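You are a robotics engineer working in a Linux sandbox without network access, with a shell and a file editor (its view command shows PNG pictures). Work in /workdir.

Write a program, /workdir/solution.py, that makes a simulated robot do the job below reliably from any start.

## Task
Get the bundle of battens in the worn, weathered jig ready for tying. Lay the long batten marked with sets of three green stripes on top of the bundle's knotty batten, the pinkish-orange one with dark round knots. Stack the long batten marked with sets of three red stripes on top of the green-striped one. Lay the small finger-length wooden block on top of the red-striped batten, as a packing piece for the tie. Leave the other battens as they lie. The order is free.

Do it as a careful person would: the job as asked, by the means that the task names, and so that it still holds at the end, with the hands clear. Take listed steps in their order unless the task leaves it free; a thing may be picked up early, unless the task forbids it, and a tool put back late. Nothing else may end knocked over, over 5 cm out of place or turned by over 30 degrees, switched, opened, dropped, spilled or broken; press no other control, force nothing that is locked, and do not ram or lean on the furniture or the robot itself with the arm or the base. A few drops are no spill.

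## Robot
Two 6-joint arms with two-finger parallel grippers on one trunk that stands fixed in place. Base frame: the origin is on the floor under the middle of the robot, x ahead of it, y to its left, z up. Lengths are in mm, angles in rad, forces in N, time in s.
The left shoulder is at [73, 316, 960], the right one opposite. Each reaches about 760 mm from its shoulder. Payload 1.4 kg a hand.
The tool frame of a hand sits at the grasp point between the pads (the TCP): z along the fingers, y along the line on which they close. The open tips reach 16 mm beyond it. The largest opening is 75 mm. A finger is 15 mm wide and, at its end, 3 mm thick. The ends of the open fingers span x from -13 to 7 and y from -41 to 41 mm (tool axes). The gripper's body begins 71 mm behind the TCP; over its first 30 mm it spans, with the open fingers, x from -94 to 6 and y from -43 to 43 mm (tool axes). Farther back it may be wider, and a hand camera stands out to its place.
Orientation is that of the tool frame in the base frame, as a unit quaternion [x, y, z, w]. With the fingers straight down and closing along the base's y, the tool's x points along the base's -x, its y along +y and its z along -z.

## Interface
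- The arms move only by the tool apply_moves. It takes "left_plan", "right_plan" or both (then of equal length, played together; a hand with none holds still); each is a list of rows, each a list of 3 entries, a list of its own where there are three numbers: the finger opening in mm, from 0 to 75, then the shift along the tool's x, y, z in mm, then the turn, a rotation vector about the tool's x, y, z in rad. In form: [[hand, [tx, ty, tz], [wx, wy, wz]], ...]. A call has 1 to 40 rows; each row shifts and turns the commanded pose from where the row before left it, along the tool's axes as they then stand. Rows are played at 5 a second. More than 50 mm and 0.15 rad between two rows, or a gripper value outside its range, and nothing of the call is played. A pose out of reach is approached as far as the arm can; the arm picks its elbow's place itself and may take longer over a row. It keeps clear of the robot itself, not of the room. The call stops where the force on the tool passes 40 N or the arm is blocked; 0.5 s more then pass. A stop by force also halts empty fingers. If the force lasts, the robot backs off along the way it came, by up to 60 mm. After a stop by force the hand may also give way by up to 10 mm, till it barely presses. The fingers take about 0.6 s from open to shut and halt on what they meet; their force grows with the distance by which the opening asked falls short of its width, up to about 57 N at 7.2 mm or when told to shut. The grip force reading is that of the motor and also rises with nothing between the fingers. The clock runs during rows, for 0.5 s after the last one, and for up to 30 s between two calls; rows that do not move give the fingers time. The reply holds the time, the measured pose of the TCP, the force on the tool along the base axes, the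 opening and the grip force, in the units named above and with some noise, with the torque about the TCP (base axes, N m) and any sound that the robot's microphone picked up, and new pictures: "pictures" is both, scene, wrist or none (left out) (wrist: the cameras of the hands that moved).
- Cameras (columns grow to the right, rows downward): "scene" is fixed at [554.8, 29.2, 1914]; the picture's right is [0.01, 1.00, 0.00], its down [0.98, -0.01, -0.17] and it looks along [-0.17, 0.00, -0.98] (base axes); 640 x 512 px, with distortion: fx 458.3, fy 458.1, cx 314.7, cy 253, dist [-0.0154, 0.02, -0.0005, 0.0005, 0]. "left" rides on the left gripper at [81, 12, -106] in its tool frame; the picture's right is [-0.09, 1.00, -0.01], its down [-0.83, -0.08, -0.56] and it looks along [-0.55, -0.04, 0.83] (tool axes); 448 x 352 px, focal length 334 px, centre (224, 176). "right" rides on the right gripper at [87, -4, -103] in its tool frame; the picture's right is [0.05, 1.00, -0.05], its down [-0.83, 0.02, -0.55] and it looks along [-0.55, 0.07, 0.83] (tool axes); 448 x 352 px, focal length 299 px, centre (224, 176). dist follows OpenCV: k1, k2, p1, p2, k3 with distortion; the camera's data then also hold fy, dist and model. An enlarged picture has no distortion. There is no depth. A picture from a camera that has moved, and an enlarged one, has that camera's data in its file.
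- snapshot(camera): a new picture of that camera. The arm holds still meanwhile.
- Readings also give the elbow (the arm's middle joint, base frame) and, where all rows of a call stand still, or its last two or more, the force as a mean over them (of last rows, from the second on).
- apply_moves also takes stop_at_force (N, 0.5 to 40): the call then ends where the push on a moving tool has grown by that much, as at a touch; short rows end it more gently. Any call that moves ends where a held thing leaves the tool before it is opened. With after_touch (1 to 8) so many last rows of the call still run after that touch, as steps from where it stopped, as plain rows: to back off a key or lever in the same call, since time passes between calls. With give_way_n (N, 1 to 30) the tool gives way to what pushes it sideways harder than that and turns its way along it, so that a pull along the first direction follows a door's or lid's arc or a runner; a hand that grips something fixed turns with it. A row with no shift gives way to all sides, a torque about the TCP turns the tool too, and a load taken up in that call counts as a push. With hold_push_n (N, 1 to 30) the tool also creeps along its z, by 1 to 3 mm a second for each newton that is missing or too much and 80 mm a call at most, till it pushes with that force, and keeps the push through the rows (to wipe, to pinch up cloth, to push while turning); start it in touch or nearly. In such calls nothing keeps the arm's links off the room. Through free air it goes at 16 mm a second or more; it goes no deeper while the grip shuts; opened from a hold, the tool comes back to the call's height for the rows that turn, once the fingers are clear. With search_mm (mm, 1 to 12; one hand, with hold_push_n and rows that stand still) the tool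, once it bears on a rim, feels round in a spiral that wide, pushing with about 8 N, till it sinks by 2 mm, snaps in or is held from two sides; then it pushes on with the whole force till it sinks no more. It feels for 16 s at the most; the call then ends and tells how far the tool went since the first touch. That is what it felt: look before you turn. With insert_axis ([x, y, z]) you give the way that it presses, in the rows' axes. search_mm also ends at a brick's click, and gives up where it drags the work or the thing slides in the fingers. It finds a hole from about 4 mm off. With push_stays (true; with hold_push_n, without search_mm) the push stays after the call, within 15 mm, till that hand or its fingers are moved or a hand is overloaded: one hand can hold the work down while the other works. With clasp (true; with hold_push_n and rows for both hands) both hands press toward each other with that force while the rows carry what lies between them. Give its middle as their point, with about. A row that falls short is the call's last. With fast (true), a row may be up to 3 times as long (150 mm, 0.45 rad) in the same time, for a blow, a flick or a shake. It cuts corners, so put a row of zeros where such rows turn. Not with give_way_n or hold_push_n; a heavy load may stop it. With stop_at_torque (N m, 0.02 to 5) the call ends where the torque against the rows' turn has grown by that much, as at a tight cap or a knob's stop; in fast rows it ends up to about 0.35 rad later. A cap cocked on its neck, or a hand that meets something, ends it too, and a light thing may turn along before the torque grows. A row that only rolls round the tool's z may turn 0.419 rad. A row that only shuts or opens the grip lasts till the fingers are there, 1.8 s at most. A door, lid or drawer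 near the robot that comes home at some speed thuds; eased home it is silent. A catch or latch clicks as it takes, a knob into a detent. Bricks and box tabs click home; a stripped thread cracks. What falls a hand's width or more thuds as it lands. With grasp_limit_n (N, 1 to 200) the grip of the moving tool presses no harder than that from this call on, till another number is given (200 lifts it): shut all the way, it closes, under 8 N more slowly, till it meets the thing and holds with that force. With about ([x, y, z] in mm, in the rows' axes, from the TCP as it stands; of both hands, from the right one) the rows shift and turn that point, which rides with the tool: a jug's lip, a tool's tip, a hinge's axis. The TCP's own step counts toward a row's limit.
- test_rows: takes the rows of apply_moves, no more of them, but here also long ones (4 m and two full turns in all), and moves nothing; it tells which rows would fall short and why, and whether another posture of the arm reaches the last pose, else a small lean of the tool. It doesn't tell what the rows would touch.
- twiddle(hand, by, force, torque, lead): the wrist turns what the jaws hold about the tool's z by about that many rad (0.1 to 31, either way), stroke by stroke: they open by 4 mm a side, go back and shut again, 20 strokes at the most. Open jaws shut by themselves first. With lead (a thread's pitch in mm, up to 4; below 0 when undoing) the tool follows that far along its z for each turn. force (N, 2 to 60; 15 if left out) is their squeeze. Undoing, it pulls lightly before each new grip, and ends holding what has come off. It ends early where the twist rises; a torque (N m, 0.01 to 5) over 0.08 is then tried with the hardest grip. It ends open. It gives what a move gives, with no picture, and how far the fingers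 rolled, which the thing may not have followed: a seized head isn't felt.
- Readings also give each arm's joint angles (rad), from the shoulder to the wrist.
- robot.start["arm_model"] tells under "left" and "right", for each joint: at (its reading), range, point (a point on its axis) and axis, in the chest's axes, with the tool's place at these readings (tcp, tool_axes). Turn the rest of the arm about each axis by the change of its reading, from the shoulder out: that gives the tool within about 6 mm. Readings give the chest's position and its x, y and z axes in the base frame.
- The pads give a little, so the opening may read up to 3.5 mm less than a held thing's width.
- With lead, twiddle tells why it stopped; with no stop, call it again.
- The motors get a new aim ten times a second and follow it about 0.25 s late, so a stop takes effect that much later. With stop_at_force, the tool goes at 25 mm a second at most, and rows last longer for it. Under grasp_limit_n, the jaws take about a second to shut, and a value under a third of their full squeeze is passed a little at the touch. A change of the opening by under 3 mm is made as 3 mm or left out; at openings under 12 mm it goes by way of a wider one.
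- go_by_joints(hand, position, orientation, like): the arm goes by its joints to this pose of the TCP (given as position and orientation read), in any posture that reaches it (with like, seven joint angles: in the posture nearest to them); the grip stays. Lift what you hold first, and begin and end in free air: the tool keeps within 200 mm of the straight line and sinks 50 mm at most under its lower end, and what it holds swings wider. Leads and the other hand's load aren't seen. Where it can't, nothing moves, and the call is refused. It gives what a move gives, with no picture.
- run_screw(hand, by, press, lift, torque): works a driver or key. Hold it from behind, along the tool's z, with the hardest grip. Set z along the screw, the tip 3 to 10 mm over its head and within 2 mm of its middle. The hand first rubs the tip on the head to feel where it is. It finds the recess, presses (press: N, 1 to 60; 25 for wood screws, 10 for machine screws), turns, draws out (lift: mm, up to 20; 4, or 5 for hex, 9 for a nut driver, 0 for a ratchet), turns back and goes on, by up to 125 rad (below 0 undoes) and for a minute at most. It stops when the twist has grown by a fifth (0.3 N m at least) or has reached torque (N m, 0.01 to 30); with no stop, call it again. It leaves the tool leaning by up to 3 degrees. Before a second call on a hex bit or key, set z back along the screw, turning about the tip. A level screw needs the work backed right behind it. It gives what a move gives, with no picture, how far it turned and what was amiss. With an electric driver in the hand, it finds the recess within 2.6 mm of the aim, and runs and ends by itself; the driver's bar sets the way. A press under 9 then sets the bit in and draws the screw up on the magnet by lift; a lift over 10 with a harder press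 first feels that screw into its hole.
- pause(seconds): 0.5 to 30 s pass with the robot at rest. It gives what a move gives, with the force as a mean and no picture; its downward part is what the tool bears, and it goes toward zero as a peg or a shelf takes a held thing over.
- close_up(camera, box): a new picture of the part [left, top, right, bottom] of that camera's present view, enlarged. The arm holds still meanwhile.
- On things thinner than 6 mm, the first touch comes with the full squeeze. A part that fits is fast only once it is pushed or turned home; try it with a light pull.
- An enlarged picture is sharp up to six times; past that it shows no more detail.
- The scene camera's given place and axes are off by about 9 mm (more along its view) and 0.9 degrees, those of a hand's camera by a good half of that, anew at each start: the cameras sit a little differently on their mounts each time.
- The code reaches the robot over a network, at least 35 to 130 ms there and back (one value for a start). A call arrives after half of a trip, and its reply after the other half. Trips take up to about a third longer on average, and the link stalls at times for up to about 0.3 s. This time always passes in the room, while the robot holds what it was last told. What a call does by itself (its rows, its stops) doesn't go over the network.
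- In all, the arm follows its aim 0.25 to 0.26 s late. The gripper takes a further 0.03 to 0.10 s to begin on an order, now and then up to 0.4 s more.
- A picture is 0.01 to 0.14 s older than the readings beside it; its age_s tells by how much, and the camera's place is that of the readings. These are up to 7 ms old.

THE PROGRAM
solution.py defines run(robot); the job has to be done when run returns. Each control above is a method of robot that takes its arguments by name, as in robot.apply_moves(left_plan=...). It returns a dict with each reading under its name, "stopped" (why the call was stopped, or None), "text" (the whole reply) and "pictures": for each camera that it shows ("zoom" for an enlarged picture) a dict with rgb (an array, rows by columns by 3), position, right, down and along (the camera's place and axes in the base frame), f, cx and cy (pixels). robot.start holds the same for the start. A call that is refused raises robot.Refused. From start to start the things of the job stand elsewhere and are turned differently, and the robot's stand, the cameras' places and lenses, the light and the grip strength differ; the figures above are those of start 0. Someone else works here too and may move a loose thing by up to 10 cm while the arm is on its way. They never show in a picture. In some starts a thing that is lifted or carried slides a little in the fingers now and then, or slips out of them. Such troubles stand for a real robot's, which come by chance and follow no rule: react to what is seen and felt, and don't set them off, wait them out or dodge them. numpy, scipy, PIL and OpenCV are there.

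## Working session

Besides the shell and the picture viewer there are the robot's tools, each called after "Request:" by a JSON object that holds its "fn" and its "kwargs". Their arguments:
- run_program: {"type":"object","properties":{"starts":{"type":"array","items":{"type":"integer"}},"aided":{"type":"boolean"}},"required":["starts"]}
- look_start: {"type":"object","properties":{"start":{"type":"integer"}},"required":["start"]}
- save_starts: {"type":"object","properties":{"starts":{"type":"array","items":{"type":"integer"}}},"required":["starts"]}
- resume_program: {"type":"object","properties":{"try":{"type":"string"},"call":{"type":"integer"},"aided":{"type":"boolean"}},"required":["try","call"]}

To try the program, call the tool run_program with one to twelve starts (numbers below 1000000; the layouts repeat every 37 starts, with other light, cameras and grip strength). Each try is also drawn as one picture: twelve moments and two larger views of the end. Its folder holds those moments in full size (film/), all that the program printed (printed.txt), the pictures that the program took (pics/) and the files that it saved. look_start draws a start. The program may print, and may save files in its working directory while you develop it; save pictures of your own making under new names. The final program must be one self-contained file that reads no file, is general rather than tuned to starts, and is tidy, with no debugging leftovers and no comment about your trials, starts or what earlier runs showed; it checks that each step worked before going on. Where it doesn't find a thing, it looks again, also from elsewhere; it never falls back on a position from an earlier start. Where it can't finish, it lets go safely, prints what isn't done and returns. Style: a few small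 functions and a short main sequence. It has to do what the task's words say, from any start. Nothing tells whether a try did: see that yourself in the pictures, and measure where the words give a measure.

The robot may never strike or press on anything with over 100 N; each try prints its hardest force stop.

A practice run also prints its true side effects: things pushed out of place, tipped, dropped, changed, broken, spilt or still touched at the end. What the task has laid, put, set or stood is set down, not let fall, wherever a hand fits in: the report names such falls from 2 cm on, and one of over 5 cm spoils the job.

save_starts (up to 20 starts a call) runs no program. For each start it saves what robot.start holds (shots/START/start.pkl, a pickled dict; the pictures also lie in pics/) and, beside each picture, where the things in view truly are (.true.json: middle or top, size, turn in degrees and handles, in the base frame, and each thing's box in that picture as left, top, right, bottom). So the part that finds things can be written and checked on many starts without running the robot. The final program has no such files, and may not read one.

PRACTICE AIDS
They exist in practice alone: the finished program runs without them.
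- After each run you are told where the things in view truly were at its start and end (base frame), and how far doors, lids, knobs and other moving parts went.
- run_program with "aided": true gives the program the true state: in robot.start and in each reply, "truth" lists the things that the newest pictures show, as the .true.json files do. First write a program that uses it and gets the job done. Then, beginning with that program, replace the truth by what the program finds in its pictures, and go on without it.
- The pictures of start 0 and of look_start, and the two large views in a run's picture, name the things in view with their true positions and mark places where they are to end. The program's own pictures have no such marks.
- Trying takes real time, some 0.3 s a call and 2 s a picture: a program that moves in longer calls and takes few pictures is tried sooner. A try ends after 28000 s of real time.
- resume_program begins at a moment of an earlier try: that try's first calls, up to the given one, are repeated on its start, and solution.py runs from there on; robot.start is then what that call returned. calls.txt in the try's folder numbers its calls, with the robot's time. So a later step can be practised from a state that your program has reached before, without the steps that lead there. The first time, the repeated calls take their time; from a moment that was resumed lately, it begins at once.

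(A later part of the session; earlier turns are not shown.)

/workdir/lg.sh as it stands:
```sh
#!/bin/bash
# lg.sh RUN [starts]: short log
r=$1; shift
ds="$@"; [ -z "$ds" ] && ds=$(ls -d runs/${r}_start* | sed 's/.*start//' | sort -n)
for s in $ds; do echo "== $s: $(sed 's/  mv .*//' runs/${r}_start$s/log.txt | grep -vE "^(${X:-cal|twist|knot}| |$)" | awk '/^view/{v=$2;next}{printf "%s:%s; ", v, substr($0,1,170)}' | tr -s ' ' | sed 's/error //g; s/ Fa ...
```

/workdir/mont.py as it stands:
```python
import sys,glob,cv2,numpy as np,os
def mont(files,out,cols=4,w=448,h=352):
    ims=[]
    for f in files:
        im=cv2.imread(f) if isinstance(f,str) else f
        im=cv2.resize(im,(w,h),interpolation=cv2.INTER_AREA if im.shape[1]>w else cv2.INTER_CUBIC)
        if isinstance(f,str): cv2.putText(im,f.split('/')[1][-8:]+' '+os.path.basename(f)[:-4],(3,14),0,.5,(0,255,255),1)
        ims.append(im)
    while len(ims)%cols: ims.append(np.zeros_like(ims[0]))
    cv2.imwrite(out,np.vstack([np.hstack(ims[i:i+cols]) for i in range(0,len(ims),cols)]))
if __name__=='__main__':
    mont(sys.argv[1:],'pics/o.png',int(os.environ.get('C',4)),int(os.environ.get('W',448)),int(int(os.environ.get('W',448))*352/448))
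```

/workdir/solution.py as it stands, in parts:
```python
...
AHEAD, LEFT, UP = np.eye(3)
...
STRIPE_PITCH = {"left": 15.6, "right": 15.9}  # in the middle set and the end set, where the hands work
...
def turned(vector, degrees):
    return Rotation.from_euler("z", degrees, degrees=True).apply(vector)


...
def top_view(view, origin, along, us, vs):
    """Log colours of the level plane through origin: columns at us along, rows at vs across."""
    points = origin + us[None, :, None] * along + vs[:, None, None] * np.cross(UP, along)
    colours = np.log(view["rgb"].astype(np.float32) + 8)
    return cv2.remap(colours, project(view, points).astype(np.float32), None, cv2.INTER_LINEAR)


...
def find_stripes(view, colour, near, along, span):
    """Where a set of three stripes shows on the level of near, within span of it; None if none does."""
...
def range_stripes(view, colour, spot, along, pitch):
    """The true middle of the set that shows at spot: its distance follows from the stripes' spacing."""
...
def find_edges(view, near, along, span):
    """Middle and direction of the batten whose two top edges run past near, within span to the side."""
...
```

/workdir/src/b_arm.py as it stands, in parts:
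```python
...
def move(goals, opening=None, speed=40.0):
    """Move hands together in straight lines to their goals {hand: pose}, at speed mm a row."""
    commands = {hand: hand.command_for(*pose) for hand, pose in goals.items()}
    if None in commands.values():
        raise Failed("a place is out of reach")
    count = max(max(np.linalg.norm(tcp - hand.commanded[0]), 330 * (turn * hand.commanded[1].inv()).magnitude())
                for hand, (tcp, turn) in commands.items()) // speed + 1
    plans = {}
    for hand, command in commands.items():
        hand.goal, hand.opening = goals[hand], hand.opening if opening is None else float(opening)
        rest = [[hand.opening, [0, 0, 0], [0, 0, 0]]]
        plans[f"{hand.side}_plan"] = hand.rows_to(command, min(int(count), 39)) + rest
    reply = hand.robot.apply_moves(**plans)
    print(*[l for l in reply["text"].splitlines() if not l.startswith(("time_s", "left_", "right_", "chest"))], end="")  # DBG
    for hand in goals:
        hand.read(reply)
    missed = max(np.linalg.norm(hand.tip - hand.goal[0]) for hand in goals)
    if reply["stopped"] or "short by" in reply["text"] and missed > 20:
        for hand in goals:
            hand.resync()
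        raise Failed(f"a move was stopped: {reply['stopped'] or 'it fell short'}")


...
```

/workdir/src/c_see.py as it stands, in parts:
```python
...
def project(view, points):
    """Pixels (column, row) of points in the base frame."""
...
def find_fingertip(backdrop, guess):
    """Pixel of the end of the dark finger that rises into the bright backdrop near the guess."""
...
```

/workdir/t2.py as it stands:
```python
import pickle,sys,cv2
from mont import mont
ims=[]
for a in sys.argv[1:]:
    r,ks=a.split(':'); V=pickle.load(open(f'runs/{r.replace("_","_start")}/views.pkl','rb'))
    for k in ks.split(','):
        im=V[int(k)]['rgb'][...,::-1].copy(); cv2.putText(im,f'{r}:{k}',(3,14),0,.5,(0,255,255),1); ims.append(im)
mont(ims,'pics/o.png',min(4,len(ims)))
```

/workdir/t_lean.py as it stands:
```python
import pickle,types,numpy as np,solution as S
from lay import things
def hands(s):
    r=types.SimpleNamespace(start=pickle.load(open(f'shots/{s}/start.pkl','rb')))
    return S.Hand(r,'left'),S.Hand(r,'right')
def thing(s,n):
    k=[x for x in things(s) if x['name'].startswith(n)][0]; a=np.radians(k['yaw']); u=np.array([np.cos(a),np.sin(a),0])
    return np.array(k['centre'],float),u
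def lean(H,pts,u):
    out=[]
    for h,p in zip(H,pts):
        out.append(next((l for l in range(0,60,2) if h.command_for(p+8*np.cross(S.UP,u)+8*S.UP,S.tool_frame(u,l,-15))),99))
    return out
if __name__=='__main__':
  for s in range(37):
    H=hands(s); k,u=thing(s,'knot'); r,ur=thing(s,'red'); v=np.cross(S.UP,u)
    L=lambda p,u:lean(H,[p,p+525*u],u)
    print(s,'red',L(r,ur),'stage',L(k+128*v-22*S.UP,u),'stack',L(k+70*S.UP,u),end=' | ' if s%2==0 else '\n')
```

```bash
cd /workdir && X='knot|twist \[' ./lg.sh 012
```

```text
== 5: :right joints allow a turn about the tool's z of: [2.094, -2.094]; :left joints allow a turn about the tool's z of: [1.92, -2.269] right joints allow a turn about the tool's z of: [2.269, -1.92]; :left joints allow a turn about the tool's z of: [1.047, -3.316] right joints allow a turn about the tool's z of: [3.316, -1.047]; 1:left joints allow a turn about the tool's z of: [1.92, -2.269] right joints allow a turn about the tool's z of: [2.269, -1.92]; 1:left joints allow a turn about the tool's z of: [0.524, -0.349] right joints allow a turn about the tool's z of: [1.047, -0.524]; 3:left joints allow a turn about the tool's z of: [3.491, -0.698] right joints allow a turn about the tool's z of: [3.316, -0.873]; 5:left joints allow a turn about the tool's z of: [3.491, -0.698] right joints allow a turn about the tool's z of: [3.316, -0.873]; 7:left joints allow a turn about the tool's z of: [1.047, -0.698] right joints allow a turn about the tool's z of: [0.524, -0.873]; 9:left joints allow a turn about the tool's z of: [0.698, -0.698] right joints allow a turn about the tool's z of: [0.349, -0.698]; 11:left joints allow a turn about the tool's z of: [1.047, -0.524] right joints allow a turn about the tool's z of: [0.873, -0.698]; 12:cal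 left [-0.1 0.5 -2.2] [ 0.1 0.4 -0.1 -0.4]; 14:cal right [-2.3 2.2 -3.7] [-0.1 0.9 0.1 -1. ]; 15:left joints allow a turn about the tool's z of: [1.047, -0.524] right joints allow a turn about the tool's z of: [0.698, -0.698]; 17:left joints allow a turn about the tool's z of: [3.491, -0.524]; 18:right joints allow a turn about the tool's z of: [3.316, -0.873]; 19:left joints allow a turn about the tool's z of: [3.665, -0.524] right joints allow a turn about the tool's z of: [3.316, -0.873]; 21:left joints allow a turn about the tool's z of: [3.665, -0.524] right joints allow a turn about the tool's z of: [3.316, -0.873]; 23:left joints allow a turn about the tool's z of: [0.349, -0.524]; 23:right joints allow a turn about the tool's z of: [3.316, -0.873]; 23:left joints allow a turn about the tool's z of: [1.92, -2.269] right joints allow a turn about the tool's z of: [2.269, -2.094]; 23:left joints allow a turn about the tool's z of: [1.047, -3.142] right joints allow a turn about the tool's z of: [3.142, -1.047]; 25:left joints allow a turn about the tool's z of: [1.92, -2.269] right joints allow a turn about the tool's z of: [2.269, -2.094]; 25:left joints allow a turn about the tool's z of: [0.524, -0.349] right joints allow a turn about the tool's z of: [0.873, -0.698]; 27:left joints allow a turn about the tool's z of: [0.873, -0.524] right joints allow a turn about the tool's z of: [3.316, -0.873]; 29:green [67.2 73. ] [-1.6 -0.4]; 29:left joints allow a turn about the tool's z of: [3.491, -0.524] right joints allow a turn about the tool's z of: [3.316, -0.873]; 29:left joints allow a turn about the tool's z of: [3.491, -0.524] right joints allow a turn about the tool's z of: [3.316, -0.873]; 29:left joints allow a turn about the tool's z of: [3.491, -0.524] right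 joints allow a turn about the tool's z of: [3.316, -0.873]; 29:left joints allow a turn about the tool's z of: [3.491, -0.524] right joints allow a turn about the tool's z of: [3.316, -0.873]; 29:left joints allow a turn about the tool's z of: [3.491, -0.698] right joints allow a turn about the tool's z of: [3.142, -0.873]; 29:left joints allow a turn about the tool's z of: [3.491, -0.698] right joints allow a turn about the tool's z of: [3.142, -0.873]; 29:left joints allow a turn about the tool's z of: [3.491, -0.698] right joints allow a turn about the tool's z of: [3.142, -0.873]; 29:gaps [32.0, 32.4]; 29:left joints allow a turn about the tool's z of: [3.491, -0.698] right joints allow a turn about the tool's z of: [3.142, -0.873]; 29:left joints allow a turn about the tool's z of: [3.491, -0.698] right joints allow a turn about the tool's z of: [3.142, -0.873]; 29:left joints allow a turn about the tool's z of: [3.491, -0.698] right joints allow a turn about the tool's z of: [3.142, -0.873]; 29:twist lean -2.0; 29:left joints allow a turn about the tool's z of: [3.491, -0.698] right joints allow a turn about the tool's z of: [3.142, -1.047]; 29:left joints allow a turn about the tool's z of: [3.491, -0.698] right joints allow a turn about the tool's z of: [3.142, -1.047]; 29:twist lean -0.3; 29:left joints allow a turn about the tool's z of: [3.491, -0.698] right joints allow a turn about the tool's z of: [3.142, -1.047]; 29:left joints allow a turn about the tool's z of: [3.491, -0.698] right joints allow a turn about the tool's z of: [3.142, -1.047]; 29:left joints allow a turn about the tool's z of: [3.491, -0.698] right joints allow a turn about the tool's z of: [3.142, -1.047]; 29:left joints allow a turn about the tool's z of: [3.491, -0.698] right joints allow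 a turn about the tool's z of: [3.142, -1.047]; 29:left joints allow a turn about the tool's z of: [3.491, -0.698] right joints allow a turn about the tool's z of: [3.142, -1.047]; 29:left joints allow a turn about the tool's z of: [3.491, -0.698] right joints allow a turn about the tool's z of: [3.142, -1.047]; 29:left joints allow a turn about the tool's z of: [3.491, -0.698] right joints allow a turn about the tool's z of: [3.142, -1.047]; 29:left joints allow a turn about the tool's z of: [3.491, -0.698] right joints allow a turn about the tool's z of: [3.142, -1.047]; 29:left joints allow a turn about the tool's z of: [3.491, -0.698] right joints allow a turn about the tool's z of: [3.142, -0.873]; 29:left joints allow a turn about the tool's z of: [3.665, -0.524] right joints allow a turn about the tool's z of: [3.316, -0.873]; 31:green [ 0.5 -3.9] [-0.3 0.8]; 31:left joints allow a turn about the tool's z of: [3.491, -0.698] right joints allow a turn about the tool's z of: [3.142, -1.047]; 31:left joints allow a turn about the tool's z of: [3.491, -0.698] right joints allow a turn about the tool's z of: [3.142, -1.047]; 31:left joints allow a turn about the tool's z of: [3.491, -0.698] right joints allow a turn about the tool's z of: [3.142, -1.047]; 31:left joints allow a turn about the tool's z of: [3.491, -0.698] right joints allow a turn about the tool's z of: [3.142, -1.047]; 31:left joints allow a turn about the tool's z of: [3.491, -0.698] right joints allow a turn about the tool's z of: [3.142, -1.047]; 31:left joints allow a turn about the tool's z of: [3.491, -0.698] right joints allow a turn about the tool's z of: [3.142, -1.047]; 31:gaps [32.0, 32.0]; 31:twist lean -0.0; 31:left joints allow a turn about the tool's z of: [3.491, -0.698] right joints allow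 a turn about the tool's z of: [3.142, -1.047]; 31:twist lean -0.4; 31:left joints allow a turn about the tool's z of: [3.491, -0.698] right joints allow a turn about the tool's z of: [3.142, -1.047]; 31:left joints allow a turn about the tool's z of: [3.491, -0.698] right joints allow a turn about the tool's z of: [3.142, -1.047]; 31:left joints allow a turn about the tool's z of: [3.491, -0.698] right joints allow a turn about the tool's z of: [3.142, -1.047]; 31:twist lean -0.3; 31:left joints allow a turn about the tool's z of: [3.491, -0.698] right joints allow a turn about the tool's z of: [3.142, -1.047]; 31:left joints allow a turn about the tool's z of: [3.491, -0.698] right joints allow a turn about the tool's z of: [3.142, -1.047]; 31:left joints allow a turn about the tool's z of: [3.491, -0.698] right joints allow a turn about the tool's z of: [3.142, -1.047]; 31:left joints allow a turn about the tool's z of: [3.491, -0.698] right joints allow a turn about the tool's z of: [3.142, -1.047]; 31:left joints allow a turn about the tool's z of: [3.491, -0.698] right joints allow a turn about the tool's z of: [3.142, -1.047]; 31:left joints allow a turn about the tool's z of: [3.491, -0.698] right joints allow a turn about the tool's z of: [3.142, -1.047]; 31:left joints allow a turn about the tool's z of: [3.491, -0.698] right joints allow a turn about the tool's z of: [3.142, -1.047]; 31:left joints allow a turn about the tool's z of: [3.491, -0.698] right joints allow a turn about the tool's z of: [3.142, -1.047]; 31:left joints allow a turn about the tool's z of: [3.491, -0.698] right joints allow a turn about the tool's z of: [3.142, -0.873]; 31:left joints allow a turn about the tool's z of: [3.665, -0.524] right joints allow a turn about the tool's z of: [3.316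, -0.873]; 33:green [-3. -2.9] [0.3 0.8]; 33:left joints allow a turn about the tool's z of: [3.491, -0.698] right joints allow a turn about the tool's z of: [3.142, -0.873]; 33:left joints allow a turn about the tool's z of: [3.491, -0.698] right joints allow a turn about the tool's z of: [3.142, -1.047]; 33:left joints allow a turn about the tool's z of: [3.491, -0.698] right joints allow a turn about the tool's z of: [3.142, -1.047]; 33:left joints allow a turn about the tool's z of: [3.491, -0.698] right joints allow a turn about the tool's z of: [3.142, -1.047]; 33:gaps [32.0, 32.0]; 33:twist lean 0.4; 33:left joints allow a turn about the tool's z of: [3.491, -0.698] right joints allow a turn about the tool's z of: [3.142, -1.047]; 33:twist lean -0.4; 33:left joints allow a turn about the tool's z of: [3.491, -0.698] right joints allow a turn about the tool's z of: [3.142, -1.047]; 33:left joints allow a turn about the tool's z of: [3.491, -0.698] right joints allow a turn about the tool's z of: [3.142, -1.047]; 33:twist lean -0.2; 33:left joints allow a turn about the tool's z of: [3.491, -0.698] right joints allow a turn about the tool's z of: [3.142, -1.047]; 33:left joints allow a turn about the tool's z of: [3.491, -0.698] right joints allow a turn about the tool's z of: [3.142, -1.047]; 33:left joints allow a turn about the tool's z of: [3.491, -0.698] right joints allow a turn about the tool's z of: [3.142, -1.047]; 33:left joints allow a turn about the tool's z of: [3.491, -0.698] right joints allow a turn about the tool's z of: [3.142, -1.047]; 33:left joints allow a turn about the tool's z of: [3.491, -0.698] right joints allow a turn about the tool's z of: [3.142, -1.047]; 33:left joints allow a turn about the tool's z of: [3.491, -0.698] right joints allow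 a turn about the tool's z of: [3.142, -1.047]; 33:left joints allow a turn about the tool's z of: [3.491, -0.698] right joints allow a turn about the tool's z of: [3.142, -1.047]; 33:left joints allow a turn about the tool's z of: [3.491, -0.698] right joints allow a turn about the tool's z of: [3.142, -1.047]; 33:left joints allow a turn about the tool's z of: [3.491, -0.698] right joints allow a turn about the tool's z of: [3.142, -0.873]; 33:left joints allow a turn about the tool's z of: [3.665, -0.524] right joints allow a turn about the tool's z of: [3.316, -0.873]; 35:green [-1. -2.9] [-0. 1.]; 35:left joints allow a turn about the tool's z of: [3.665, -0.524]; 35:right joints allow a turn about the tool's z of: [0.349, -0.873]; 35:left joints allow a turn about the tool's z of: [1.92, -2.269] right joints allow a turn about the tool's z of: [2.269, -2.094]; 35:left joints allow a turn about the tool's z of: [1.047, -3.142] right joints allow a turn about the tool's z of: [3.142, -1.047]; 37:left joints allow a turn about the tool's z of: [1.92, -2.269] right joints allow a turn about the tool's z of: [2.269, -1.92]; 37:left joints allow a turn about the tool's z of: [1.571, -0.349] right joints allow a turn about the tool's z of: [0.524, -0.524]; 39:left joints allow a turn about the tool's z of: [1.222, -0.524] right joints allow a turn about the tool's z of: [0.349, -0.698]; 41:red [127. 137.9] [-66. -68.1]; 41:left joints allow a turn about the tool's z of: [0.873, -0.524] right joints allow a turn about the tool's z of: [0.175, -0.873]; 41:left joints allow a turn about the tool's z of: [0.873, -0.524] right joints allow a turn about the tool's z of: [0.175, -0.873]; 41:left joints allow a turn about the tool's z of: [0.873, -0.524] right joints allow a turn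 about the tool's z of: [0.175, -0.873]; 41:left joints allow a turn about the tool's z of: [1.047, -0.524] right joints allow a turn about the tool's z of: [0.175, -0.873]; 41:left joints allow a turn about the tool's z of: [1.222, -0.524] right joints allow a turn about the tool's z of: [0.175, -0.873]; 41:left joints allow a turn about the tool's z of: [1.222, -0.524] right joints allow a turn about the tool's z of: [0.175, -0.873]; 41:left joints allow a turn about the tool's z of: [1.047, -0.524] right joints allow a turn about the tool's z of: [0.175, -0.873]; 41:left joints allow a turn about the tool's z of: [1.222, -0.524] right joints allow a turn about the tool's z of: [0.175, -0.873]; 41:left joints allow a turn about the tool's z of: [1.222, -0.524] right joints allow a turn about the tool's z of: [0.175, -0.873]; 41:gaps [32.0, 32.0]; 41:twist lean 0.0; 41:left joints allow a turn about the tool's z of: [3.491, -0.524] right joints allow a turn about the tool's z of: [0.175, -0.873]; 41:left joints allow a turn about the tool's z of: [3.491, -0.524] right joints allow a turn about the tool's z of: [0.175, -0.873]; 41:twist lean -0.9; 41:left joints allow a turn about the tool's z of: [3.491, -0.698] right joints allow a turn about the tool's z of: [3.142, -1.047]; 41:left joints allow a turn about the tool's z of: [3.491, -0.698] right joints allow a turn about the tool's z of: [3.142, -1.047]; 41:left joints allow a turn about the tool's z of: [3.491, -0.698] right joints allow a turn about the tool's z of: [3.142, -1.047]; 41:twist lean 0.4; 41:left joints allow a turn about the tool's z of: [3.491, -0.698] right joints allow a turn about the tool's z of: [3.142, -1.047]; 41:left joints allow a turn about the tool's z of: [3.491, -0.698] right joints allow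 a turn about the tool's z of: [3.142, -1.047]; 41:left joints allow a turn about the tool's z of: [3.491, -0.698] right joints allow a turn about the tool's z of: [3.142, -1.047]; 41:left joints allow a turn about the tool's z of: [3.491, -0.698] right joints allow a turn about the tool's z of: [3.142, -1.047]; 41:left joints allow a turn about the tool's z of: [3.491, -0.698] right joints allow a turn about the tool's z of: [3.142, -1.047]; 41:left joints allow a turn about the tool's z of: [3.491, -0.698] right joints allow a turn about the tool's z of: [3.142, -1.047]; 41:left joints allow a turn about the tool's z of: [3.491, -0.698] right joints allow a turn about the tool's z of: [3.142, -1.047]; 41:left joints allow a turn about the tool's z of: [3.491, -0.698] right joints allow a turn about the tool's z of: [3.142, -1.047]; 41:left joints allow a turn about the tool's z of: [3.491, -0.698] right joints allow a turn about the tool's z of: [3.142, -0.873]; 41:left joints allow a turn about the tool's z of: [3.665, -0.524] right joints allow a turn about the tool's z of: [3.316, -0.873]; 43:red [-0.5 -0.5] [-0.4 -0.7]; 43:left joints allow a turn about the tool's z of: [3.665, -0.524]; 43:right joints allow a turn about the tool's z of: [0.349, -0.873]; 43:left joints allow a turn about the tool's z of: [1.92, -2.269] right joints allow a turn about the tool's z of: [2.269, -2.094]; 43:left joints allow a turn about the tool's z of: [1.047, -3.142] right joints allow a turn about the tool's z of: [3.142, -1.047]; 45:right joints allow a turn about the tool's z of: [2.269, -2.094]; 45:right joints allow a turn about the tool's z of: [3.316, -0.873]; 46:right joints allow a turn about the tool's z of: [3.316, -0.873]; 47:right joints allow a turn about the tool's z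 of: [0.698, -0.698]; 48:right joints allow a turn about the tool's z of: [0.175, -0.349]; 49:right joints allow a turn about the tool's z of: [4.189, 0.0]; 50:right joints allow a turn about the tool's z of: [3.84, -0.175]; 51:right joints allow a turn about the tool's z of: [3.84, -0.175]; 52:right joints allow a turn about the tool's z of: [3.84, -0.349]; 53:right joints allow a turn about the tool's z of: [3.84, -0.349]; 54:right joints allow a turn about the tool's z of: [3.84, -0.349]; 55:right joints allow a turn about the tool's z of: [3.84, -0.175]; 56:right joints allow a turn about the tool's z of: [0.349, -0.175]; 56:left joints allow a turn about the tool's z of: [1.92, -2.269] right joints allow a turn about the tool's z of: [2.269, -2.094]; 56:left joints allow a turn about the tool's z of: [1.047, -3.142] right joints allow a turn about the tool's z of: [3.142, -1.047]; 
< truncated lines 2-10 >
...0.524] right joints allow a turn about the tool's z of: [3.316, -0.698]; 12:cal left [-8.2 4.8 17.7] [-0. 0.7 0. -0.7]; 14:cal right [-0.9 0.7 -5.2] [ 0. -0.2 -0. 0.2]; 15:left joints allow a turn about the tool's z of: [0.349, -0.698] right joints allow a turn about the tool's z of: [3.316, -0.698]; 17:left joints allow a turn about the tool's z of: [0.524, -0.698]; 18:right joints allow a turn about the tool's z of: [0.873, -0.698]; 19:left joints allow a turn about the tool's z of: [3.491, -0.698] right joints allow a turn about the tool's z of: [3.316, -0.698]; 21:left joints allow a turn about the tool's z of: [3.491, -0.698] right joints allow a turn about the tool's z of: [3.316, -0.698]; 23:left joints allow a turn about the tool's z of: [0.175, -0.698]; 23:right joints allow a turn about the tool's z of: [0.873, -0.698]; 23:left joints allow a turn about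 the tool's z of: [1.92, -2.269] right joints allow a turn about the tool's z of: [2.269, -1.92]; 23:left joints allow a turn about the tool's z of: [1.047, -3.316] right joints allow a turn about the tool's z of: [3.316, -1.047]; 25:left joints allow a turn about the tool's z of: [1.92, -2.269] right joints allow a turn about the tool's z of: [2.269, -1.92]; 25:left joints allow a turn about the tool's z of: [0.349, -0.524] right joints allow a turn about the tool's z of: [3.491, -0.524]; 27:left joints allow a turn about the tool's z of: [0.349, -0.698] right joints allow a turn about the tool's z of: [3.491, -0.698]; 29:green [67.6 74.7] [-0.2 -0.5]; 29:left joints allow a turn about the tool's z of: [0.0, -0.698] right joints allow a turn about the tool's z of: [3.316, -0.698]; 29:left joints allow a turn about the tool's z of: [0.0, -0.698] right joints allow a turn about the tool's z of: [3.316, -0.873]; 29:left joints allow a turn about the tool's z of: [0.175, -0.698] right joints allow a turn about the tool's z of: [3.316, -0.873]; 29:left joints allow a turn about the tool's z of: [0.349, -0.698] right joints allow a turn about the tool's z of: [3.316, -0.873]; 29:left joints allow a turn about the tool's z of: [0.175, -0.698] right joints allow a turn about the tool's z of: [3.316, -0.873]; 29:left joints allow a turn about the tool's z of: [0.175, -0.698] right joints allow a turn about the tool's z of: [3.316, -0.873]; 29:left joints allow a turn about the tool's z of: [0.175, -0.698] right joints allow a turn about the tool's z of: [3.316, -0.873]; 29:left joints allow a turn about the tool's z of: [0.175, -0.698] right joints allow a turn about the tool's z of: [3.316, -0.873]; 29:left joints allow a turn about the tool's z of: [0.175, -0.698] right joints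 allow a turn about the tool's z of: [3.316, -0.873]; 29:lay_batten: a hand is held up; 29:left joints allow a turn about the tool's z of: [0.0, -0.698]; 29:right joints allow a turn about the tool's z of: [0.0, -0.873]; 29:left joints allow a turn about the tool's z of: [1.92, -2.269] right joints allow a turn about the tool's z of: [2.269, -1.92]; 29:left joints allow a turn about the tool's z of: [1.047, -3.316] right joints allow a turn about the tool's z of: [3.316, -1.047]; 31:left joints allow a turn about the tool's z of: [1.92, -2.269] right joints allow a turn about the tool's z of: [2.269, -1.92]; 31:left joints allow a turn about the tool's z of: [0.524, -0.524] right joints allow a turn about the tool's z of: [3.665, -0.524]; 33:left joints allow a turn about the tool's z of: [0.524, -0.698] right joints allow a turn about the tool's z of: [3.491, -0.698]; 35:green [49.3 58.5] [ 0.2 -0.8]; 35:left joints allow a turn about the tool's z of: [0.349, -0.698] right joints allow a turn about the tool's z of: [3.316, -0.698]; 35:left joints allow a turn about the tool's z of: [0.349, -0.698] right joints allow a turn about the tool's z of: [3.316, -0.873]; 35:left joints allow a turn about the tool's z of: [0.698, -0.698] right joints allow a turn about the tool's z of: [3.316, -0.873]; 35:left joints allow a turn about the tool's z of: [0.698, -0.698] right joints allow a turn about the tool's z of: [3.316, -0.873]; 35:left joints allow a turn about the tool's z of: [0.698, -0.698] right joints allow a turn about the tool's z of: [3.316, -0.873]; 35:left joints allow a turn about the tool's z of: [0.698, -0.698] right joints allow a turn about the tool's z of: [3.316, -0.873]; 35:left joints allow a turn about the tool's z of: [0.698, -0.698] right joints allow a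 turn about the tool's z of: [3.316, -0.873]; 35:left joints allow a turn about the tool's z of: [0.873, -0.698] right joints allow a turn about the tool's z of: [3.316, -0.873]; 35:lay_batten: a hand is held up; 35:left joints allow a turn about the tool's z of: [0.175, -0.698]; 35:right joints allow a turn about the tool's z of: [0.0, -0.873]; 35:left joints allow a turn about the tool's z of: [1.92, -2.269] right joints allow a turn about the tool's z of: [2.269, -1.92]; 35:left joints allow a turn about the tool's z of: [1.047, -3.316] right joints allow a turn about the tool's z of: [3.316, -1.047]; 37:left joints allow a turn about the tool's z of: [1.92, -2.269] right joints allow a turn about the tool's z of: [2.269, -1.92]; 37:left joints allow a turn about the tool's z of: [0.524, -0.524] right joints allow a turn about the tool's z of: [3.491, -0.524]; 39:left joints allow a turn about the tool's z of: [0.698, -0.698] right joints allow a turn about the tool's z of: [3.491, -0.698]; 41:green [47.7 57.7] [ 0. -0.4]; 41:left joints allow a turn about the tool's z of: [0.524, -0.698] right joints allow a turn about the tool's z of: [3.316, -0.698]; 41:left joints allow a turn about the tool's z of: [0.349, -0.698] right joints allow a turn about the tool's z of: [3.316, -0.873]; 41:left joints allow a turn about the tool's z of: [0.349, -0.698] right joints allow a turn about the tool's z of: [3.316, -0.873]; 41:left joints allow a turn about the tool's z of: [0.349, -0.698] right joints allow a turn about the tool's z of: [3.316, -0.873]; 41:left joints allow a turn about the tool's z of: [0.698, -0.698] right joints allow a turn about the tool's z of: [3.316, -0.873]; 41:left joints allow a turn about the tool's z of: [0.698, -0.698] right joints allow a turn about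 the tool's z of: [3.316, -0.873]; 41:left joints allow a turn about the tool's z of: [0.698, -0.698] right joints allow a turn about the tool's z of: [3.316, -0.873]; 41:left joints allow a turn about the tool's z of: [0.873, -0.698] right joints allow a turn about the tool's z of: [3.316, -0.873]; 41:left joints allow a turn about the tool's z of: [1.047, -0.698] right joints allow a turn about the tool's z of: [3.316, -0.873]; 41:left joints allow a turn about the tool's z of: [3.316, -0.698] right joints allow a turn about the tool's z of: [3.316, -0.873]; 41:lay_batten: a hand is held up; 41:left joints allow a turn about the tool's z of: [0.175, -0.698]; 41:right joints allow a turn about the tool's z of: [0.175, -0.873]; 41:left joints allow a turn about the tool's z of: [1.92, -2.269] right joints allow a turn about the tool's z of: [2.269, -1.92]; 41:left joints allow a turn about the tool's z of: [1.047, -3.316] right joints allow a turn about the tool's z of: [3.316, -1.047]; 43:left joints allow a turn about the tool's z of: [1.92, -2.269] right joints allow a turn about the tool's z of: [2.269, -1.92]; 43:left joints allow a turn about the tool's z of: [0.524, -0.524] right joints allow a turn about the tool's z of: [3.491, -0.524]; 45:left joints allow a turn about the tool's z of: [0.698, -0.698] right joints allow a turn about the tool's z of: [3.491, -0.698]; 47:green [47.8 57.7] [ 0. -0.6]; 47:left joints allow a turn about the tool's z of: [0.349, -0.698] right joints allow a turn about the tool's z of: [3.316, -0.873]; 47:left joints allow a turn about the tool's z of: [0.349, -0.698] right joints allow a turn about the tool's z of: [3.316, -0.873]; 47:left joints allow a turn about the tool's z of: [0.349, -0.698] right joints allow a turn about the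 tool's z of: [3.316, -0.873]; 47:left joints allow a turn about the tool's z of: [0.698, -0.698] right joints allow a turn about the tool's z of: [3.316, -0.873]; 47:left joints allow a turn about the tool's z of: [0.873, -0.698] right joints allow a turn about the tool's z of: [3.316, -0.873]; 47:left joints allow a turn about the tool's z of: [0.698, -0.698] right joints allow a turn about the tool's z of: [3.316, -0.873]; 47:left joints allow a turn about the tool's z of: [0.698, -0.698] right joints allow a turn about the tool's z of: [3.316, -0.873]; 47:left joints allow a turn about the tool's z of: [0.873, -0.698] right joints allow a turn about the tool's z of: [3.316, -0.873]; 47:left joints allow a turn about the tool's z of: [0.873, -0.698] right joints allow a turn about the tool's z of: [3.316, -0.873]; 47:lay_batten: a hand is held up; 47:left joints allow a turn about the tool's z of: [0.175, -0.698]; 47:right joints allow a turn about the tool's z of: [0.175, -0.873]; 47:left joints allow a turn about the tool's z of: [1.92, -2.269] right joints allow a turn about the tool's z of: [2.269, -1.92]; 47:left joints allow a turn about the tool's z of: [1.047, -3.316] right joints allow a turn about the tool's z of: [3.316, -1.047]; 49:left joints allow a turn about the tool's z of: [1.92, -2.269] right joints allow a turn about the tool's z of: [2.269, -1.92]; 49:left joints allow a turn about the tool's z of: [0.524, -0.524] right joints allow a turn about the tool's z of: [3.491, -0.524]; 51:left joints allow a turn about the tool's z of: [0.524, -0.698] right joints allow a turn about the tool's z of: [3.491, -0.698]; 53:green [45.5 54.8] [ 0.1 -0.9]; 53:left joints allow a turn about the tool's z of: [0.349, -0.698] right joints allow a turn about the tool's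 z of: [3.316, -0.873]; 53:left joints allow a turn about the tool's z of: [0.349, -0.698] right joints allow a turn about the tool's z of: [3.316, -0.873]; 53:left joints allow a turn about the tool's z of: [0.349, -0.698] right joints allow a turn about the tool's z of: [3.316, -0.873]; 53:left joints allow a turn about the tool's z of: [0.524, -0.698] right joints allow a turn about the tool's z of: [3.316, -0.873]; 53:left joints allow a turn about the tool's z of: [0.524, -0.698] right joints allow a turn about the tool's z of: [3.316, -0.873]; 53:left joints allow a turn about the tool's z of: [0.524, -0.698] right joints allow a turn about the tool's z of: [3.316, -0.873]; 53:left joints allow a turn about the tool's z of: [0.873, -0.698] right joints allow a turn about the tool's z of: [3.316, -0.873]; 53:left joints allow a turn about the tool's z of: [1.047, -0.698] right joints allow a turn about the tool's z of: [3.316, -0.873]; 53:left joints allow a turn about the tool's z of: [0.873, -0.698] right joints allow a turn about the tool's z of: [3.316, -0.873]; 53:left joints allow a turn about the tool's z of: [0.698, -0.698] right joints allow a turn about the tool's z of: [3.316, -0.873]; 53:left joints allow a turn about the tool's z of: [0.698, -0.698] right joints allow a turn about the tool's z of: [3.316, -0.873]; 53:left joints allow a turn about the tool's z of: [0.698, -0.698] right joints allow a turn about the tool's z of: [3.316, -0.873]; 53:lay_batten: a hand is held up; 53:left joints allow a turn about the tool's z of: [0.0, -0.698]; 53:right joints allow a turn about the tool's z of: [0.175, -0.873]; 53:left joints allow a turn about the tool's z of: [1.92, -2.269] right joints allow a turn about the tool's z of: [2.269, -1.92]; 53:left joints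 allow a turn about the tool's z of: [1.047, -3.316] right joints allow a turn about the tool's z of: [3.316, -1.047]; 55:left joints allow a turn about the tool's z of: [1.92, -2.443] right joints allow a turn about the tool's z of: [2.269, -1.92]; 55:left joints allow a turn about the tool's z of: [0.698, -0.524] right joints allow a turn about the tool's z of: [3.491, -0.524]; 57:left joints allow a turn about the tool's z of: [0.698, -0.698] right joints allow a turn about the tool's z of: [3.491, -0.698]; 59:green [45. 54.6] [ 0.2 -0.8]; 59:left joints allow a turn about the tool's z of: [0.349, -0.698] right joints allow a turn about the tool's z of: [3.316, -0.873]; 59:left joints allow a turn about the tool's z of: [0.349, -0.698] right joints allow a turn about the tool's z of: [3.316, -0.873]; 59:left joints allow a turn about the tool's z of: [0.873, -0.698] right joints allow a turn about the tool's z of: [3.316, -0.873]; 59:left joints allow a turn about the tool's z of: [1.047, -0.698] right joints allow a turn about the tool's z of: [3.316, -0.873]; 59:left joints allow a turn about the tool's z of: [0.873, -0.698] right joints allow a turn about the tool's z of: [3.316, -0.873]; 59:left joints allow a turn about the tool's z of: [0.873, -0.698] right joints allow a turn about the tool's z of: [3.316, -0.873]; 59:left joints allow a turn about the tool's z of: [1.047, -0.698] right joints allow a turn about the tool's z of: [3.316, -0.873]; 59:left joints allow a turn about the tool's z of: [3.316, -0.698] right joints allow a turn about the tool's z of: [3.316, -0.873]; 59:lay_batten: a hand is held up; 59:Traceback (most recent call last):; 59:<run_path>.Failed: a hand is held up; 
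```

```bash
cd /workdir && sed -i 's/if not l.startswith(("time_s", "left_", "right_", "chest"))/if not l.startswith(("time_s", "left_", "right_", "chest")) and "joints allow" not in l/' src/b_arm.py && sed -i -E 's/(left|right) joints allow a turn about the tool.s z of: \[[^]]*\] ?//g; s/^ mv/  mv/' runs/012_start*/log.txt && sed -i 's/; done$/ | cut -c1-${N:-700}; done/' lg.sh && for s in 5 6 14 18 21 22 26 27 31 35; do echo "$s $(grep -E '^(cal|twist \[)' runs/012_start$s/log.txt | head -4| tr -d '\n' | tr -s ' ')"; done; X='knot|twist|cal' ./lg.sh 012 21 22 27; cat > t1.py <<'E'
import glob,cv2,numpy as np,solution as S,pickle,sys
from mont import mont
ims=[]
for a in sys.argv[2:]:
    s,side=int(a[:-1]),a[-1]=='r'
    V=pickle.load(open(f'runs/{sys.argv[1]}_start{s}/views.pkl','rb'))
    V=[v for v in V if v.get('side')==('left','right')[side]]
    M=np.max([v['rgb'][...,::-1] for v in V[1:5]],0); v=V[5]
    tips = v['tip'] + S.Rotation.from_quat(v['turn']).apply([[5, -39, 0], [5, 39, 0]])
    for g in S.project(v,tips):
        p=S.find_fingertip(M[...,2].astype(np.float32),g)
        im=cv2.resize(cv2.getRectSubPix(M,(81,81),tuple(g)),None,fx=2,fy=2)
        cv2.circle(im,(81,81),2,(255,0,0),-1); cv2.circle(im,np.int32((p-g)*2+81),2,(0,255,0),-1); ims.append(im)
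mont(ims,'pics/o.png',8,162,162)
E
python t1.py 012 35l 22l 22r 27r 21l 21r 14r 31l
```

```text
5 cal left [-0.1 0.5 -2.2] [ 0.1 0.4 -0.1 -0.4]twist [0. 0. 3.]cal right [-2.3 2.2 -3.7] [-0.1 0.9 0.1 -1. ]twist [ 0. 0. -5.5]
6 cal left [-2.6 0.5 -7.8] [-0. -0.9 0. 0.8]twist [0. 0. 0.]cal right [-1.3 3. 6. ] [ 0. -0.2 -0. 0.3]twist [ 0. 0. -0.5]
14 cal left [ 1.8 3.1 -1.1] [ 0.1 0.5 -0.1 -0.5]twist [ 0. 0. -1.]cal right [-2.5 -0.1 11.4] [ 0. 0.4 -0. -0.4]twist [0. 0. 3.]
18 cal left [ 2.1 2.7 -6.1] [ 0.1 0.6 -0.1 -0.6]twist [ 0. 0. -0.5]cal right [ 6.7 2.5 -0.6] [-0. -0.2 0. 0.2]twist [ 0. 0. -5.5]
21 cal left [-9. 1.1 6.9] [ 0. 0.6 -0. -0.6]twist [0. 0. 0.]cal right [-1.4 1.1 2.4] [ 0.1 -1. -0.1 1. ]twist [ 0. 0. -1.5]
22 cal left [ 0.1 1.1 -7.5] [ 0. 0.2 -0. -0.2]twist [0. 0. 2.]cal right [-10.9 -1. 3.5] [ 0.1 -0.6 -0.1 0.6]twist [ 0. 0. -2.5]
26 cal left [-6.8 -0.7 -3.3] [ 0. 0.3 -0. -0.3]twist [0. 0. 0.]cal right [ 3.8 -1.7 2.7] [-0. -0.7 0. 0.7]twist [ 0. 0. -1.5]
27 cal left [-1.5 -1. -1. ] [-0. -0.2 0. 0.2]twist [ 0. 0. -0.5]cal right [-9.4 2.5 13.7] [ 0. -0.6 -0. 0.6]twist [ 0. 0. -4.5]
31 cal left [-8.7 -1.3 12.1] [-0.2 -1.3 0.2 1.3]twist [ 0. 0. -1.]cal right [ 4.5 -6.5 -0.3] [ 0. -0.3 -0. 0.3]twist [0. 0. 1.]
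35 cal left [-8.2 4.8 17.7] [-0. 0.7 0. -0.7]twist [ 0. 0. -2.5]cal right [-0.9 0.7 -5.2] [ 0. -0.2 -0. 0.2]twist [0. 0. 2.]
== 21: 29:green [66.5 74.7] [ 0.2 -1.5]; 29:gaps [31.8, 31.8]; 31:green [-0.1 -0. ] [1.9 0.8]; 37:red [180.4 215.7] [-69. -70.7]; 37:lay_batten: a place is out of reach; 43:red [180.7 215.7] [-68.6 -70.8]; 43:lay_batten: a place is out of reach; 49:red [180.5 215.9] [-68.6 -70.7]; 49:lay_batten: a place is out of reach; 55:red [180.7 215.9] [-68.6 -70.8]; 55:lay_batten: a place is out of reach; 61:red [180.5 215.8] [-68.9 -70.9]; 61:lay_batten: a place is out of reach; 67:red [179.8 215.7] [-68.7 -70.6]; 67:lay_batten: a place is out of reach; 67:Traceback (most recent call last):; 67:<run_path>.Failed: a place is out of reach; 
== 22: 29:green [65.1 73.9] [-0.4 -0.4]; 29:gaps [31.9, 31.9]; 31:green [-4.1 0. ] [1.5 0.4]; 31:gaps [31.6, 31.9]; 33:green [-3.6 1.5] [1.3 0.2]; 33:gaps [31.6, 31.9]; 35:green [-3.6 1. ] [1.3 0.5]; 35:gaps [31.7, 31.9]; 37:green [-3.6 0. ] [1.4 0.3]; 37:gaps [31.7, 32.0]; 39:green [-6.1 1.6] [1.5 0.7]; 39:gaps [31.7, 32.2]; 41:lay_batten: the green-striped batten does not lie in its place; 47:green [-6.9 4. ] [ 0.5 -0.2]; 47:lay_batten: the fingers do not hold it; 53:green [-2.5 4.9] [ 0.5 -0.4]; 53:gaps [31.7, 32.2]; 55:green [-5.6 2.1] [1.2 1.1]; 55:gaps [31.9, 32.2]; 57:green [-5.1 2.5] [1.2 0.5]; 57:gaps [31.7, 32.2]; 59:green [-5.6 3. ] [1.4 0.6]; 59:gaps [31.9, 32.2]; 61:green [-6.5 
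== 27: 30:green [65.5 49. ] [-0.3 -0.4]; 30:gaps [31.8, 31.4]; 30:stopped in row 4 (right hand): the held thing left the tool; the commanded pose is now the measured one; 30:lay_batten: a move was stopped: stopped in row 4 (right hand): the held thing left the tool; the commanded pose is now the measured one; 36:green [ -2.7 -33.8] [-0.6 -2.1]; 36:lay_batten: the fingers do not hold it; 36:resync left [-3.7 -3. 6.5]; 42:green [ -3.9 -36.2] [-0.6 -1. ]; 42:lay_batten: the fingers do not hold it; 48:green [ -3.8 -41.5] [-0.5 -0.9]; 48:lay_batten: the fingers do not hold it; 54:green [ -4. -45.9] [-0.6 -1.5]; 54:gaps [31.8, 31.4]; 54:stopped in row 3 (right hand): the held thing left the tool; 
```

View /workdir/pics/o.png

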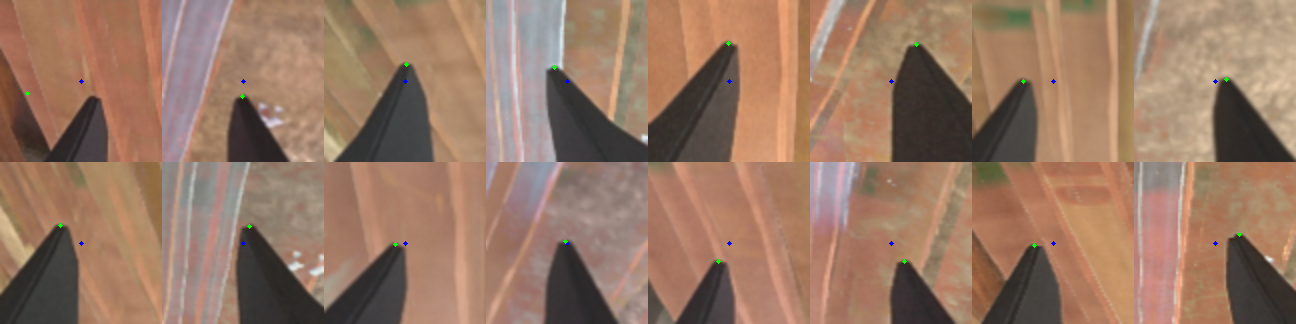

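```bash
cd /workdir && grep -E '^(knot| \[)' runs/012_start27/log.txt | tr -s ' '; awk '/^view 30/,/^lay_batten/' runs/012_start27/log.txt | cut -d'|' -f1,3 | tr -s ' ' | cut -c1-140; python t2.py 012_27:14,16,18,19,20,22,24,30
```

```text
knots [[-210. -68.]
 [-162. -60.]]
knotty [421.9 451.4 874. 442.2 -80. 891.6]
knotty [421.9 451.4 874. 444.7 -80. 891.6]
view 30 right
error green [65.5 49. ] [-0.3 -0.4]
 mv reach<take_batten<lay_batten | r [493. -83. 924.] e[ 2.7 -0.9 3.3] r[-0.1 -1. -0. ] t[0. 0. 0.] ln-2 g45.1
 mv shift<settle<take_batten | r [493. -83. 924.] e[2. 0.4 1.1] r[ 0.3 -0.6 0.1] t[-2. 1. -2.] ln-2 g45.1
 mv shift<settle<take_batten | r [493. -83. 924.] e[2.1 0.9 0.9] r[ 0.3 -0.6 0.1] t[-3. 0. -3.] ln-2 g45.1
 mv shift<settle<take_batten | r [493. -83. 924.] e[ 4.8 1.9 -0.4] r[ 0.4 -0.7 0. ] t[-5. -0. -4.] ln-2 g45.1
 mv shift<settle<take_batten | r [493. -83. 924.] e[-2.5 -1.2 -9.9] r[-0.5 1.2 0.1] t[-8. -2. -3.] ln-2 g45.1
 mv shift<settle<take_batten | r [493. -83. 924.] e[-2.8 -0.1 -2.8] r[-0.2 0.5 -0.4] t[-6. -1. 4.] ln-2 g45.1
 mv reach<take_batten<lay_batten | r [494. -76. 898.] e[-7.2 -4.4 5.9] r[-0.5 1. -0.6] t[-6. -1. 4.] ln-2 g44.8
 mv shift<settle<take_batten | r [494. -76. 898.] e[-0.4 0.1 2. ] r[-0. -0.4 -0.3] t[-1. 2. -1.] ln-2 g45.1
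 mv shift<grip<take_batten | r [494. -76. 898.] e[-0.4 -0. 1.9] r[-0. -0.2 -0.3] t[-1. 2. -1.] ln-2 g31.4
gaps [31.8, 31.4] False
twist lean 0.0
 mv reach<carry_batten<lay_batten | r [493. -76. 918.] e[ 0.9 -1.6 -7.5] r[-0.4 0.9 -1.5] t[0. 0. 0.] ln-4 g31.4
 mv shift<settle<carry_batten | r [493. -76. 918.] e[ 1.3 -1.1 -1.9] r[-0.1 -0. -1.4] t[-1. 1. 5.] ln-4 g31.4
twist lean 0.9
 mv reach<carry_batten<lay_batten | r [445. -80. 917.] e[1.2 0.3 2.2] r[-0.1 -0.7 0.2] t[-1. 1. 5.] ln0 g31.4
 mv shift<settle<carry_batten | r [445. -80. 917.] e[ 0. -0. 2.7] r[-0.3 -0.4 0.3] t[-1. 1. 4.] ln0 g31.4
 mv shift<settle<carry_batten | r [445. -80. 917.] e[-6.8 -1.4 2.8] r[-0.2 1.4 -0. ] t[-2. 1. 2.] ln0 g31.4
stopped in row 4 (right hand): the held thing left the tool; the commanded pose is now the measured one mv shift<settle<carry_batten | r [44
lay_batten: a move was stopped: stopped in row 4 (right hand): the held thing left the tool; the commanded pose is now the measured one
```

View /workdir/pics/o.png

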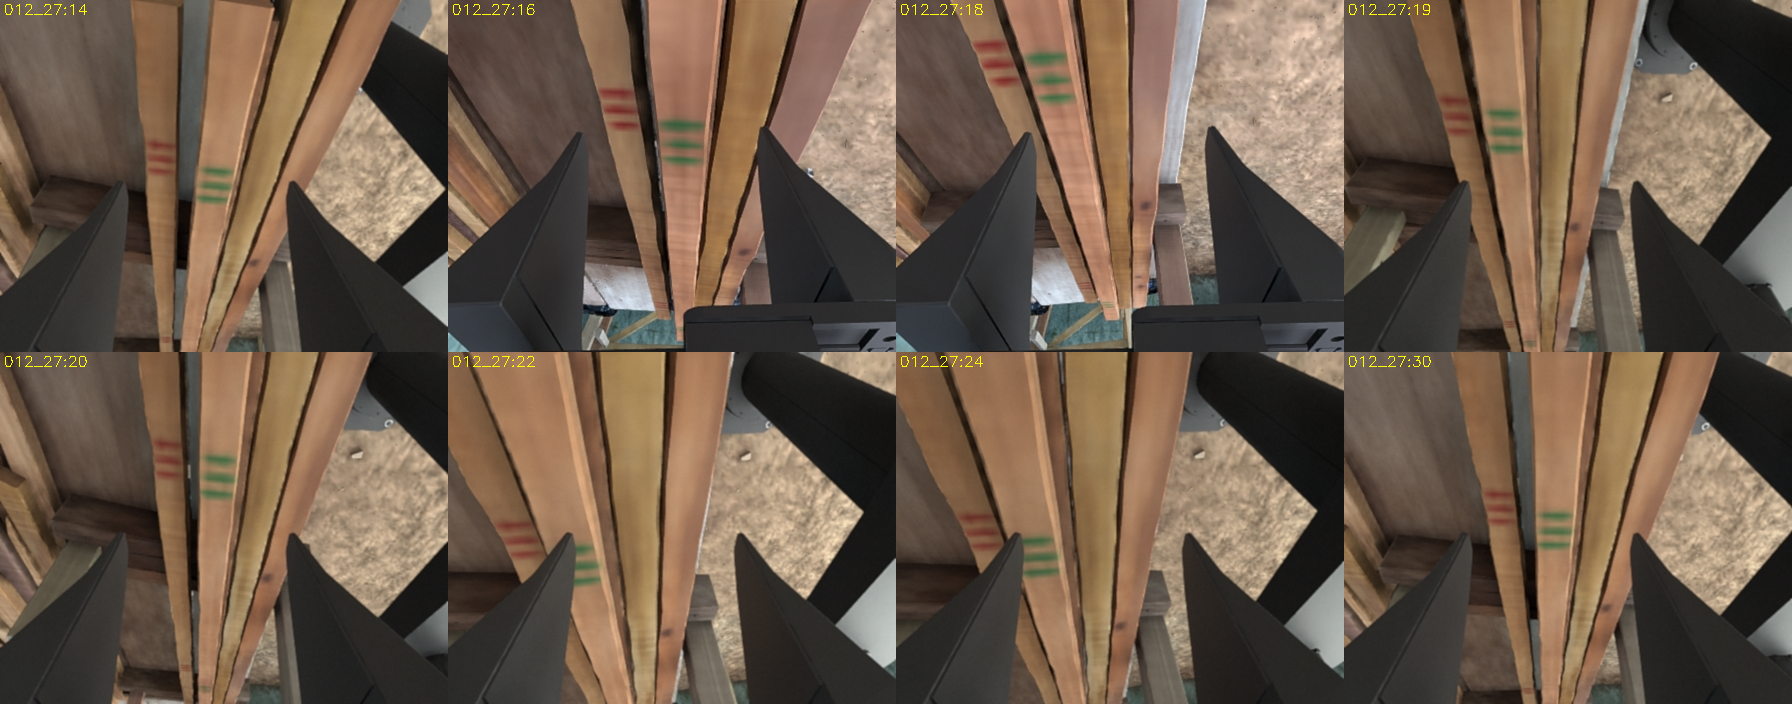

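```bash
cd /workdir && cat > t3.py <<'E'
import numpy as np,solution as S,pickle,sys
from solution import *
from t_lean import thing
def fixed(v,rv):
    R=Rotation.from_rotvec(rv); v=dict(v)
    v.update({a:R.apply(v[a]) for a in('right','down','along')}); v['position']=v['tip']+R.apply(v['position']-v['tip']); return v
for s in (5,6,14,18,21,22,26,27,31):
    V=pickle.load(open(f'runs/012_start{s}/views.pkl','rb')); g,u=thing(s,'green'); w=np.cross(UP,u)
    sc=[i for i,v in enumerate(V) if v.get('side')=='scene'][3]
    for k,side in enumerate(('left','right')):
        vs=[V[sc+1+k],V[sc+3+k]]; near=vs[1]['tip']-45*(UP+u)
        def meas(rv):
            o=[]
            for v in vs:
                v=fixed(v,rv); p=find_stripes(v,'green',near,u,80); p=range_stripes(v,'green',p,u,STRIPE_PITCH[side]); o.append(find_edges(v,p,u,3)[0])
            return (np.array(o)-g-[0,0,11])@np.c_[u,w,UP]
        m0=meas(0*w); m1=meas(np.radians(1)*w); d0=m0[0]-m0[1]; d1=m1[0]-m1[1]
        best=[]
        for p in np.arange(-7,7,.25):
            v=fixed(vs[1],np.radians(p)*w); o=vs[1]['tip']+Rotation.from_rotvec(np.radians(p)*w).apply(near-vs[1]['tip'])
            for a in np.arange(-3,3.1,.25):
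                pr=top_view(v,o,turned(u,a),np.arange(-120,70,2.),np.arange(-55,25,.5)).mean(1)
                best.append(((ndimage.gaussian_filter1d(pr,1,axis=0,order=1)**2).sum(),p,a))
        print(s,side[0],'z',m0[1,2].round(1),'d',d0,'dz/deg',(m1-m0)[1,2].round(1),'pitch2h %.1f'%(-d0[2]/(d1-d0)[2]),'vanish',max(best)[1:][0])
E
python t3.py
```

```text
5 l z -5.4 d [ 2.9  3.  -3.8] dz/deg 3.9 pitch2h 1.7 vanish 3.5
5 r z -4.2 d [-1.8 -1.5 -2.6] dz/deg 3.5 pitch2h 1.1 vanish 0.0
6 l z -1.8 d [ 1.  -0.6 -0.8] dz/deg 3.4 pitch2h 0.4 vanish 1.75
6 r z 3.9 d [-0.5  0.5  0.2] dz/deg 3.5 pitch2h -0.1 vanish -2.25
14 l z -7.3 d [ 2.8  0.  -0.8] dz/deg 3.6 pitch2h 0.8 vanish 3.0
14 r z 1.5 d [-0.9  0.5  1.2] dz/deg 3.5 pitch2h -0.8 vanish -0.75
18 l z -7.3 d [ 1.9 -1.3 -4.4] dz/deg 3.7 pitch2h 1.9 vanish 3.25
18 r z 11.3 d [-2.  -5.4 -3. ] dz/deg 3.7 pitch2h 1.3 vanish -1.0
21 l z -10.3 d [ 4.3  1.5 -4.3] dz/deg 3.4 pitch2h 3.1 vanish 4.25
21 r z -10.8 d [-1.2 -0.7 -4.4] dz/deg 3.4 pitch2h 1.9 vanish 0.75
22 l z 5.8 d [ 1.8 -0.6  3.3] dz/deg 3.6 pitch2h -2.4 vanish -1.0
22 r z -3.8 d [-1.2  0.7 -2.8] dz/deg 3.3 pitch2h 1.5 vanish 0.25
26 l z -0.6 d [ 2.6  1.4 -1.5] dz/deg 3.5 pitch2h 0.6 vanish 1.25
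26 r z -7.9 d [ 0.1  5.8 -7.3] dz/deg 3.9 pitch2h 3.5 vanish 0.75
27 l z 2.7 d [ 3.1  1.  -1.1] dz/deg 3.5 pitch2h 0.5 vanish 1.25
27 r z 20.6 d [ 3.9 -1.4  2.9] dz/deg 3.9 pitch2h -1.7 vanish -4.75
31 l z 4.0 d [ 2.6 -0.3  2.1] dz/deg 3.3 pitch2h -1.9 vanish 1.25
31 r z -5.9 d [-0.4 -0.  -1.6] dz/deg 3.5 pitch2h 1.1 vanish -0.5
```

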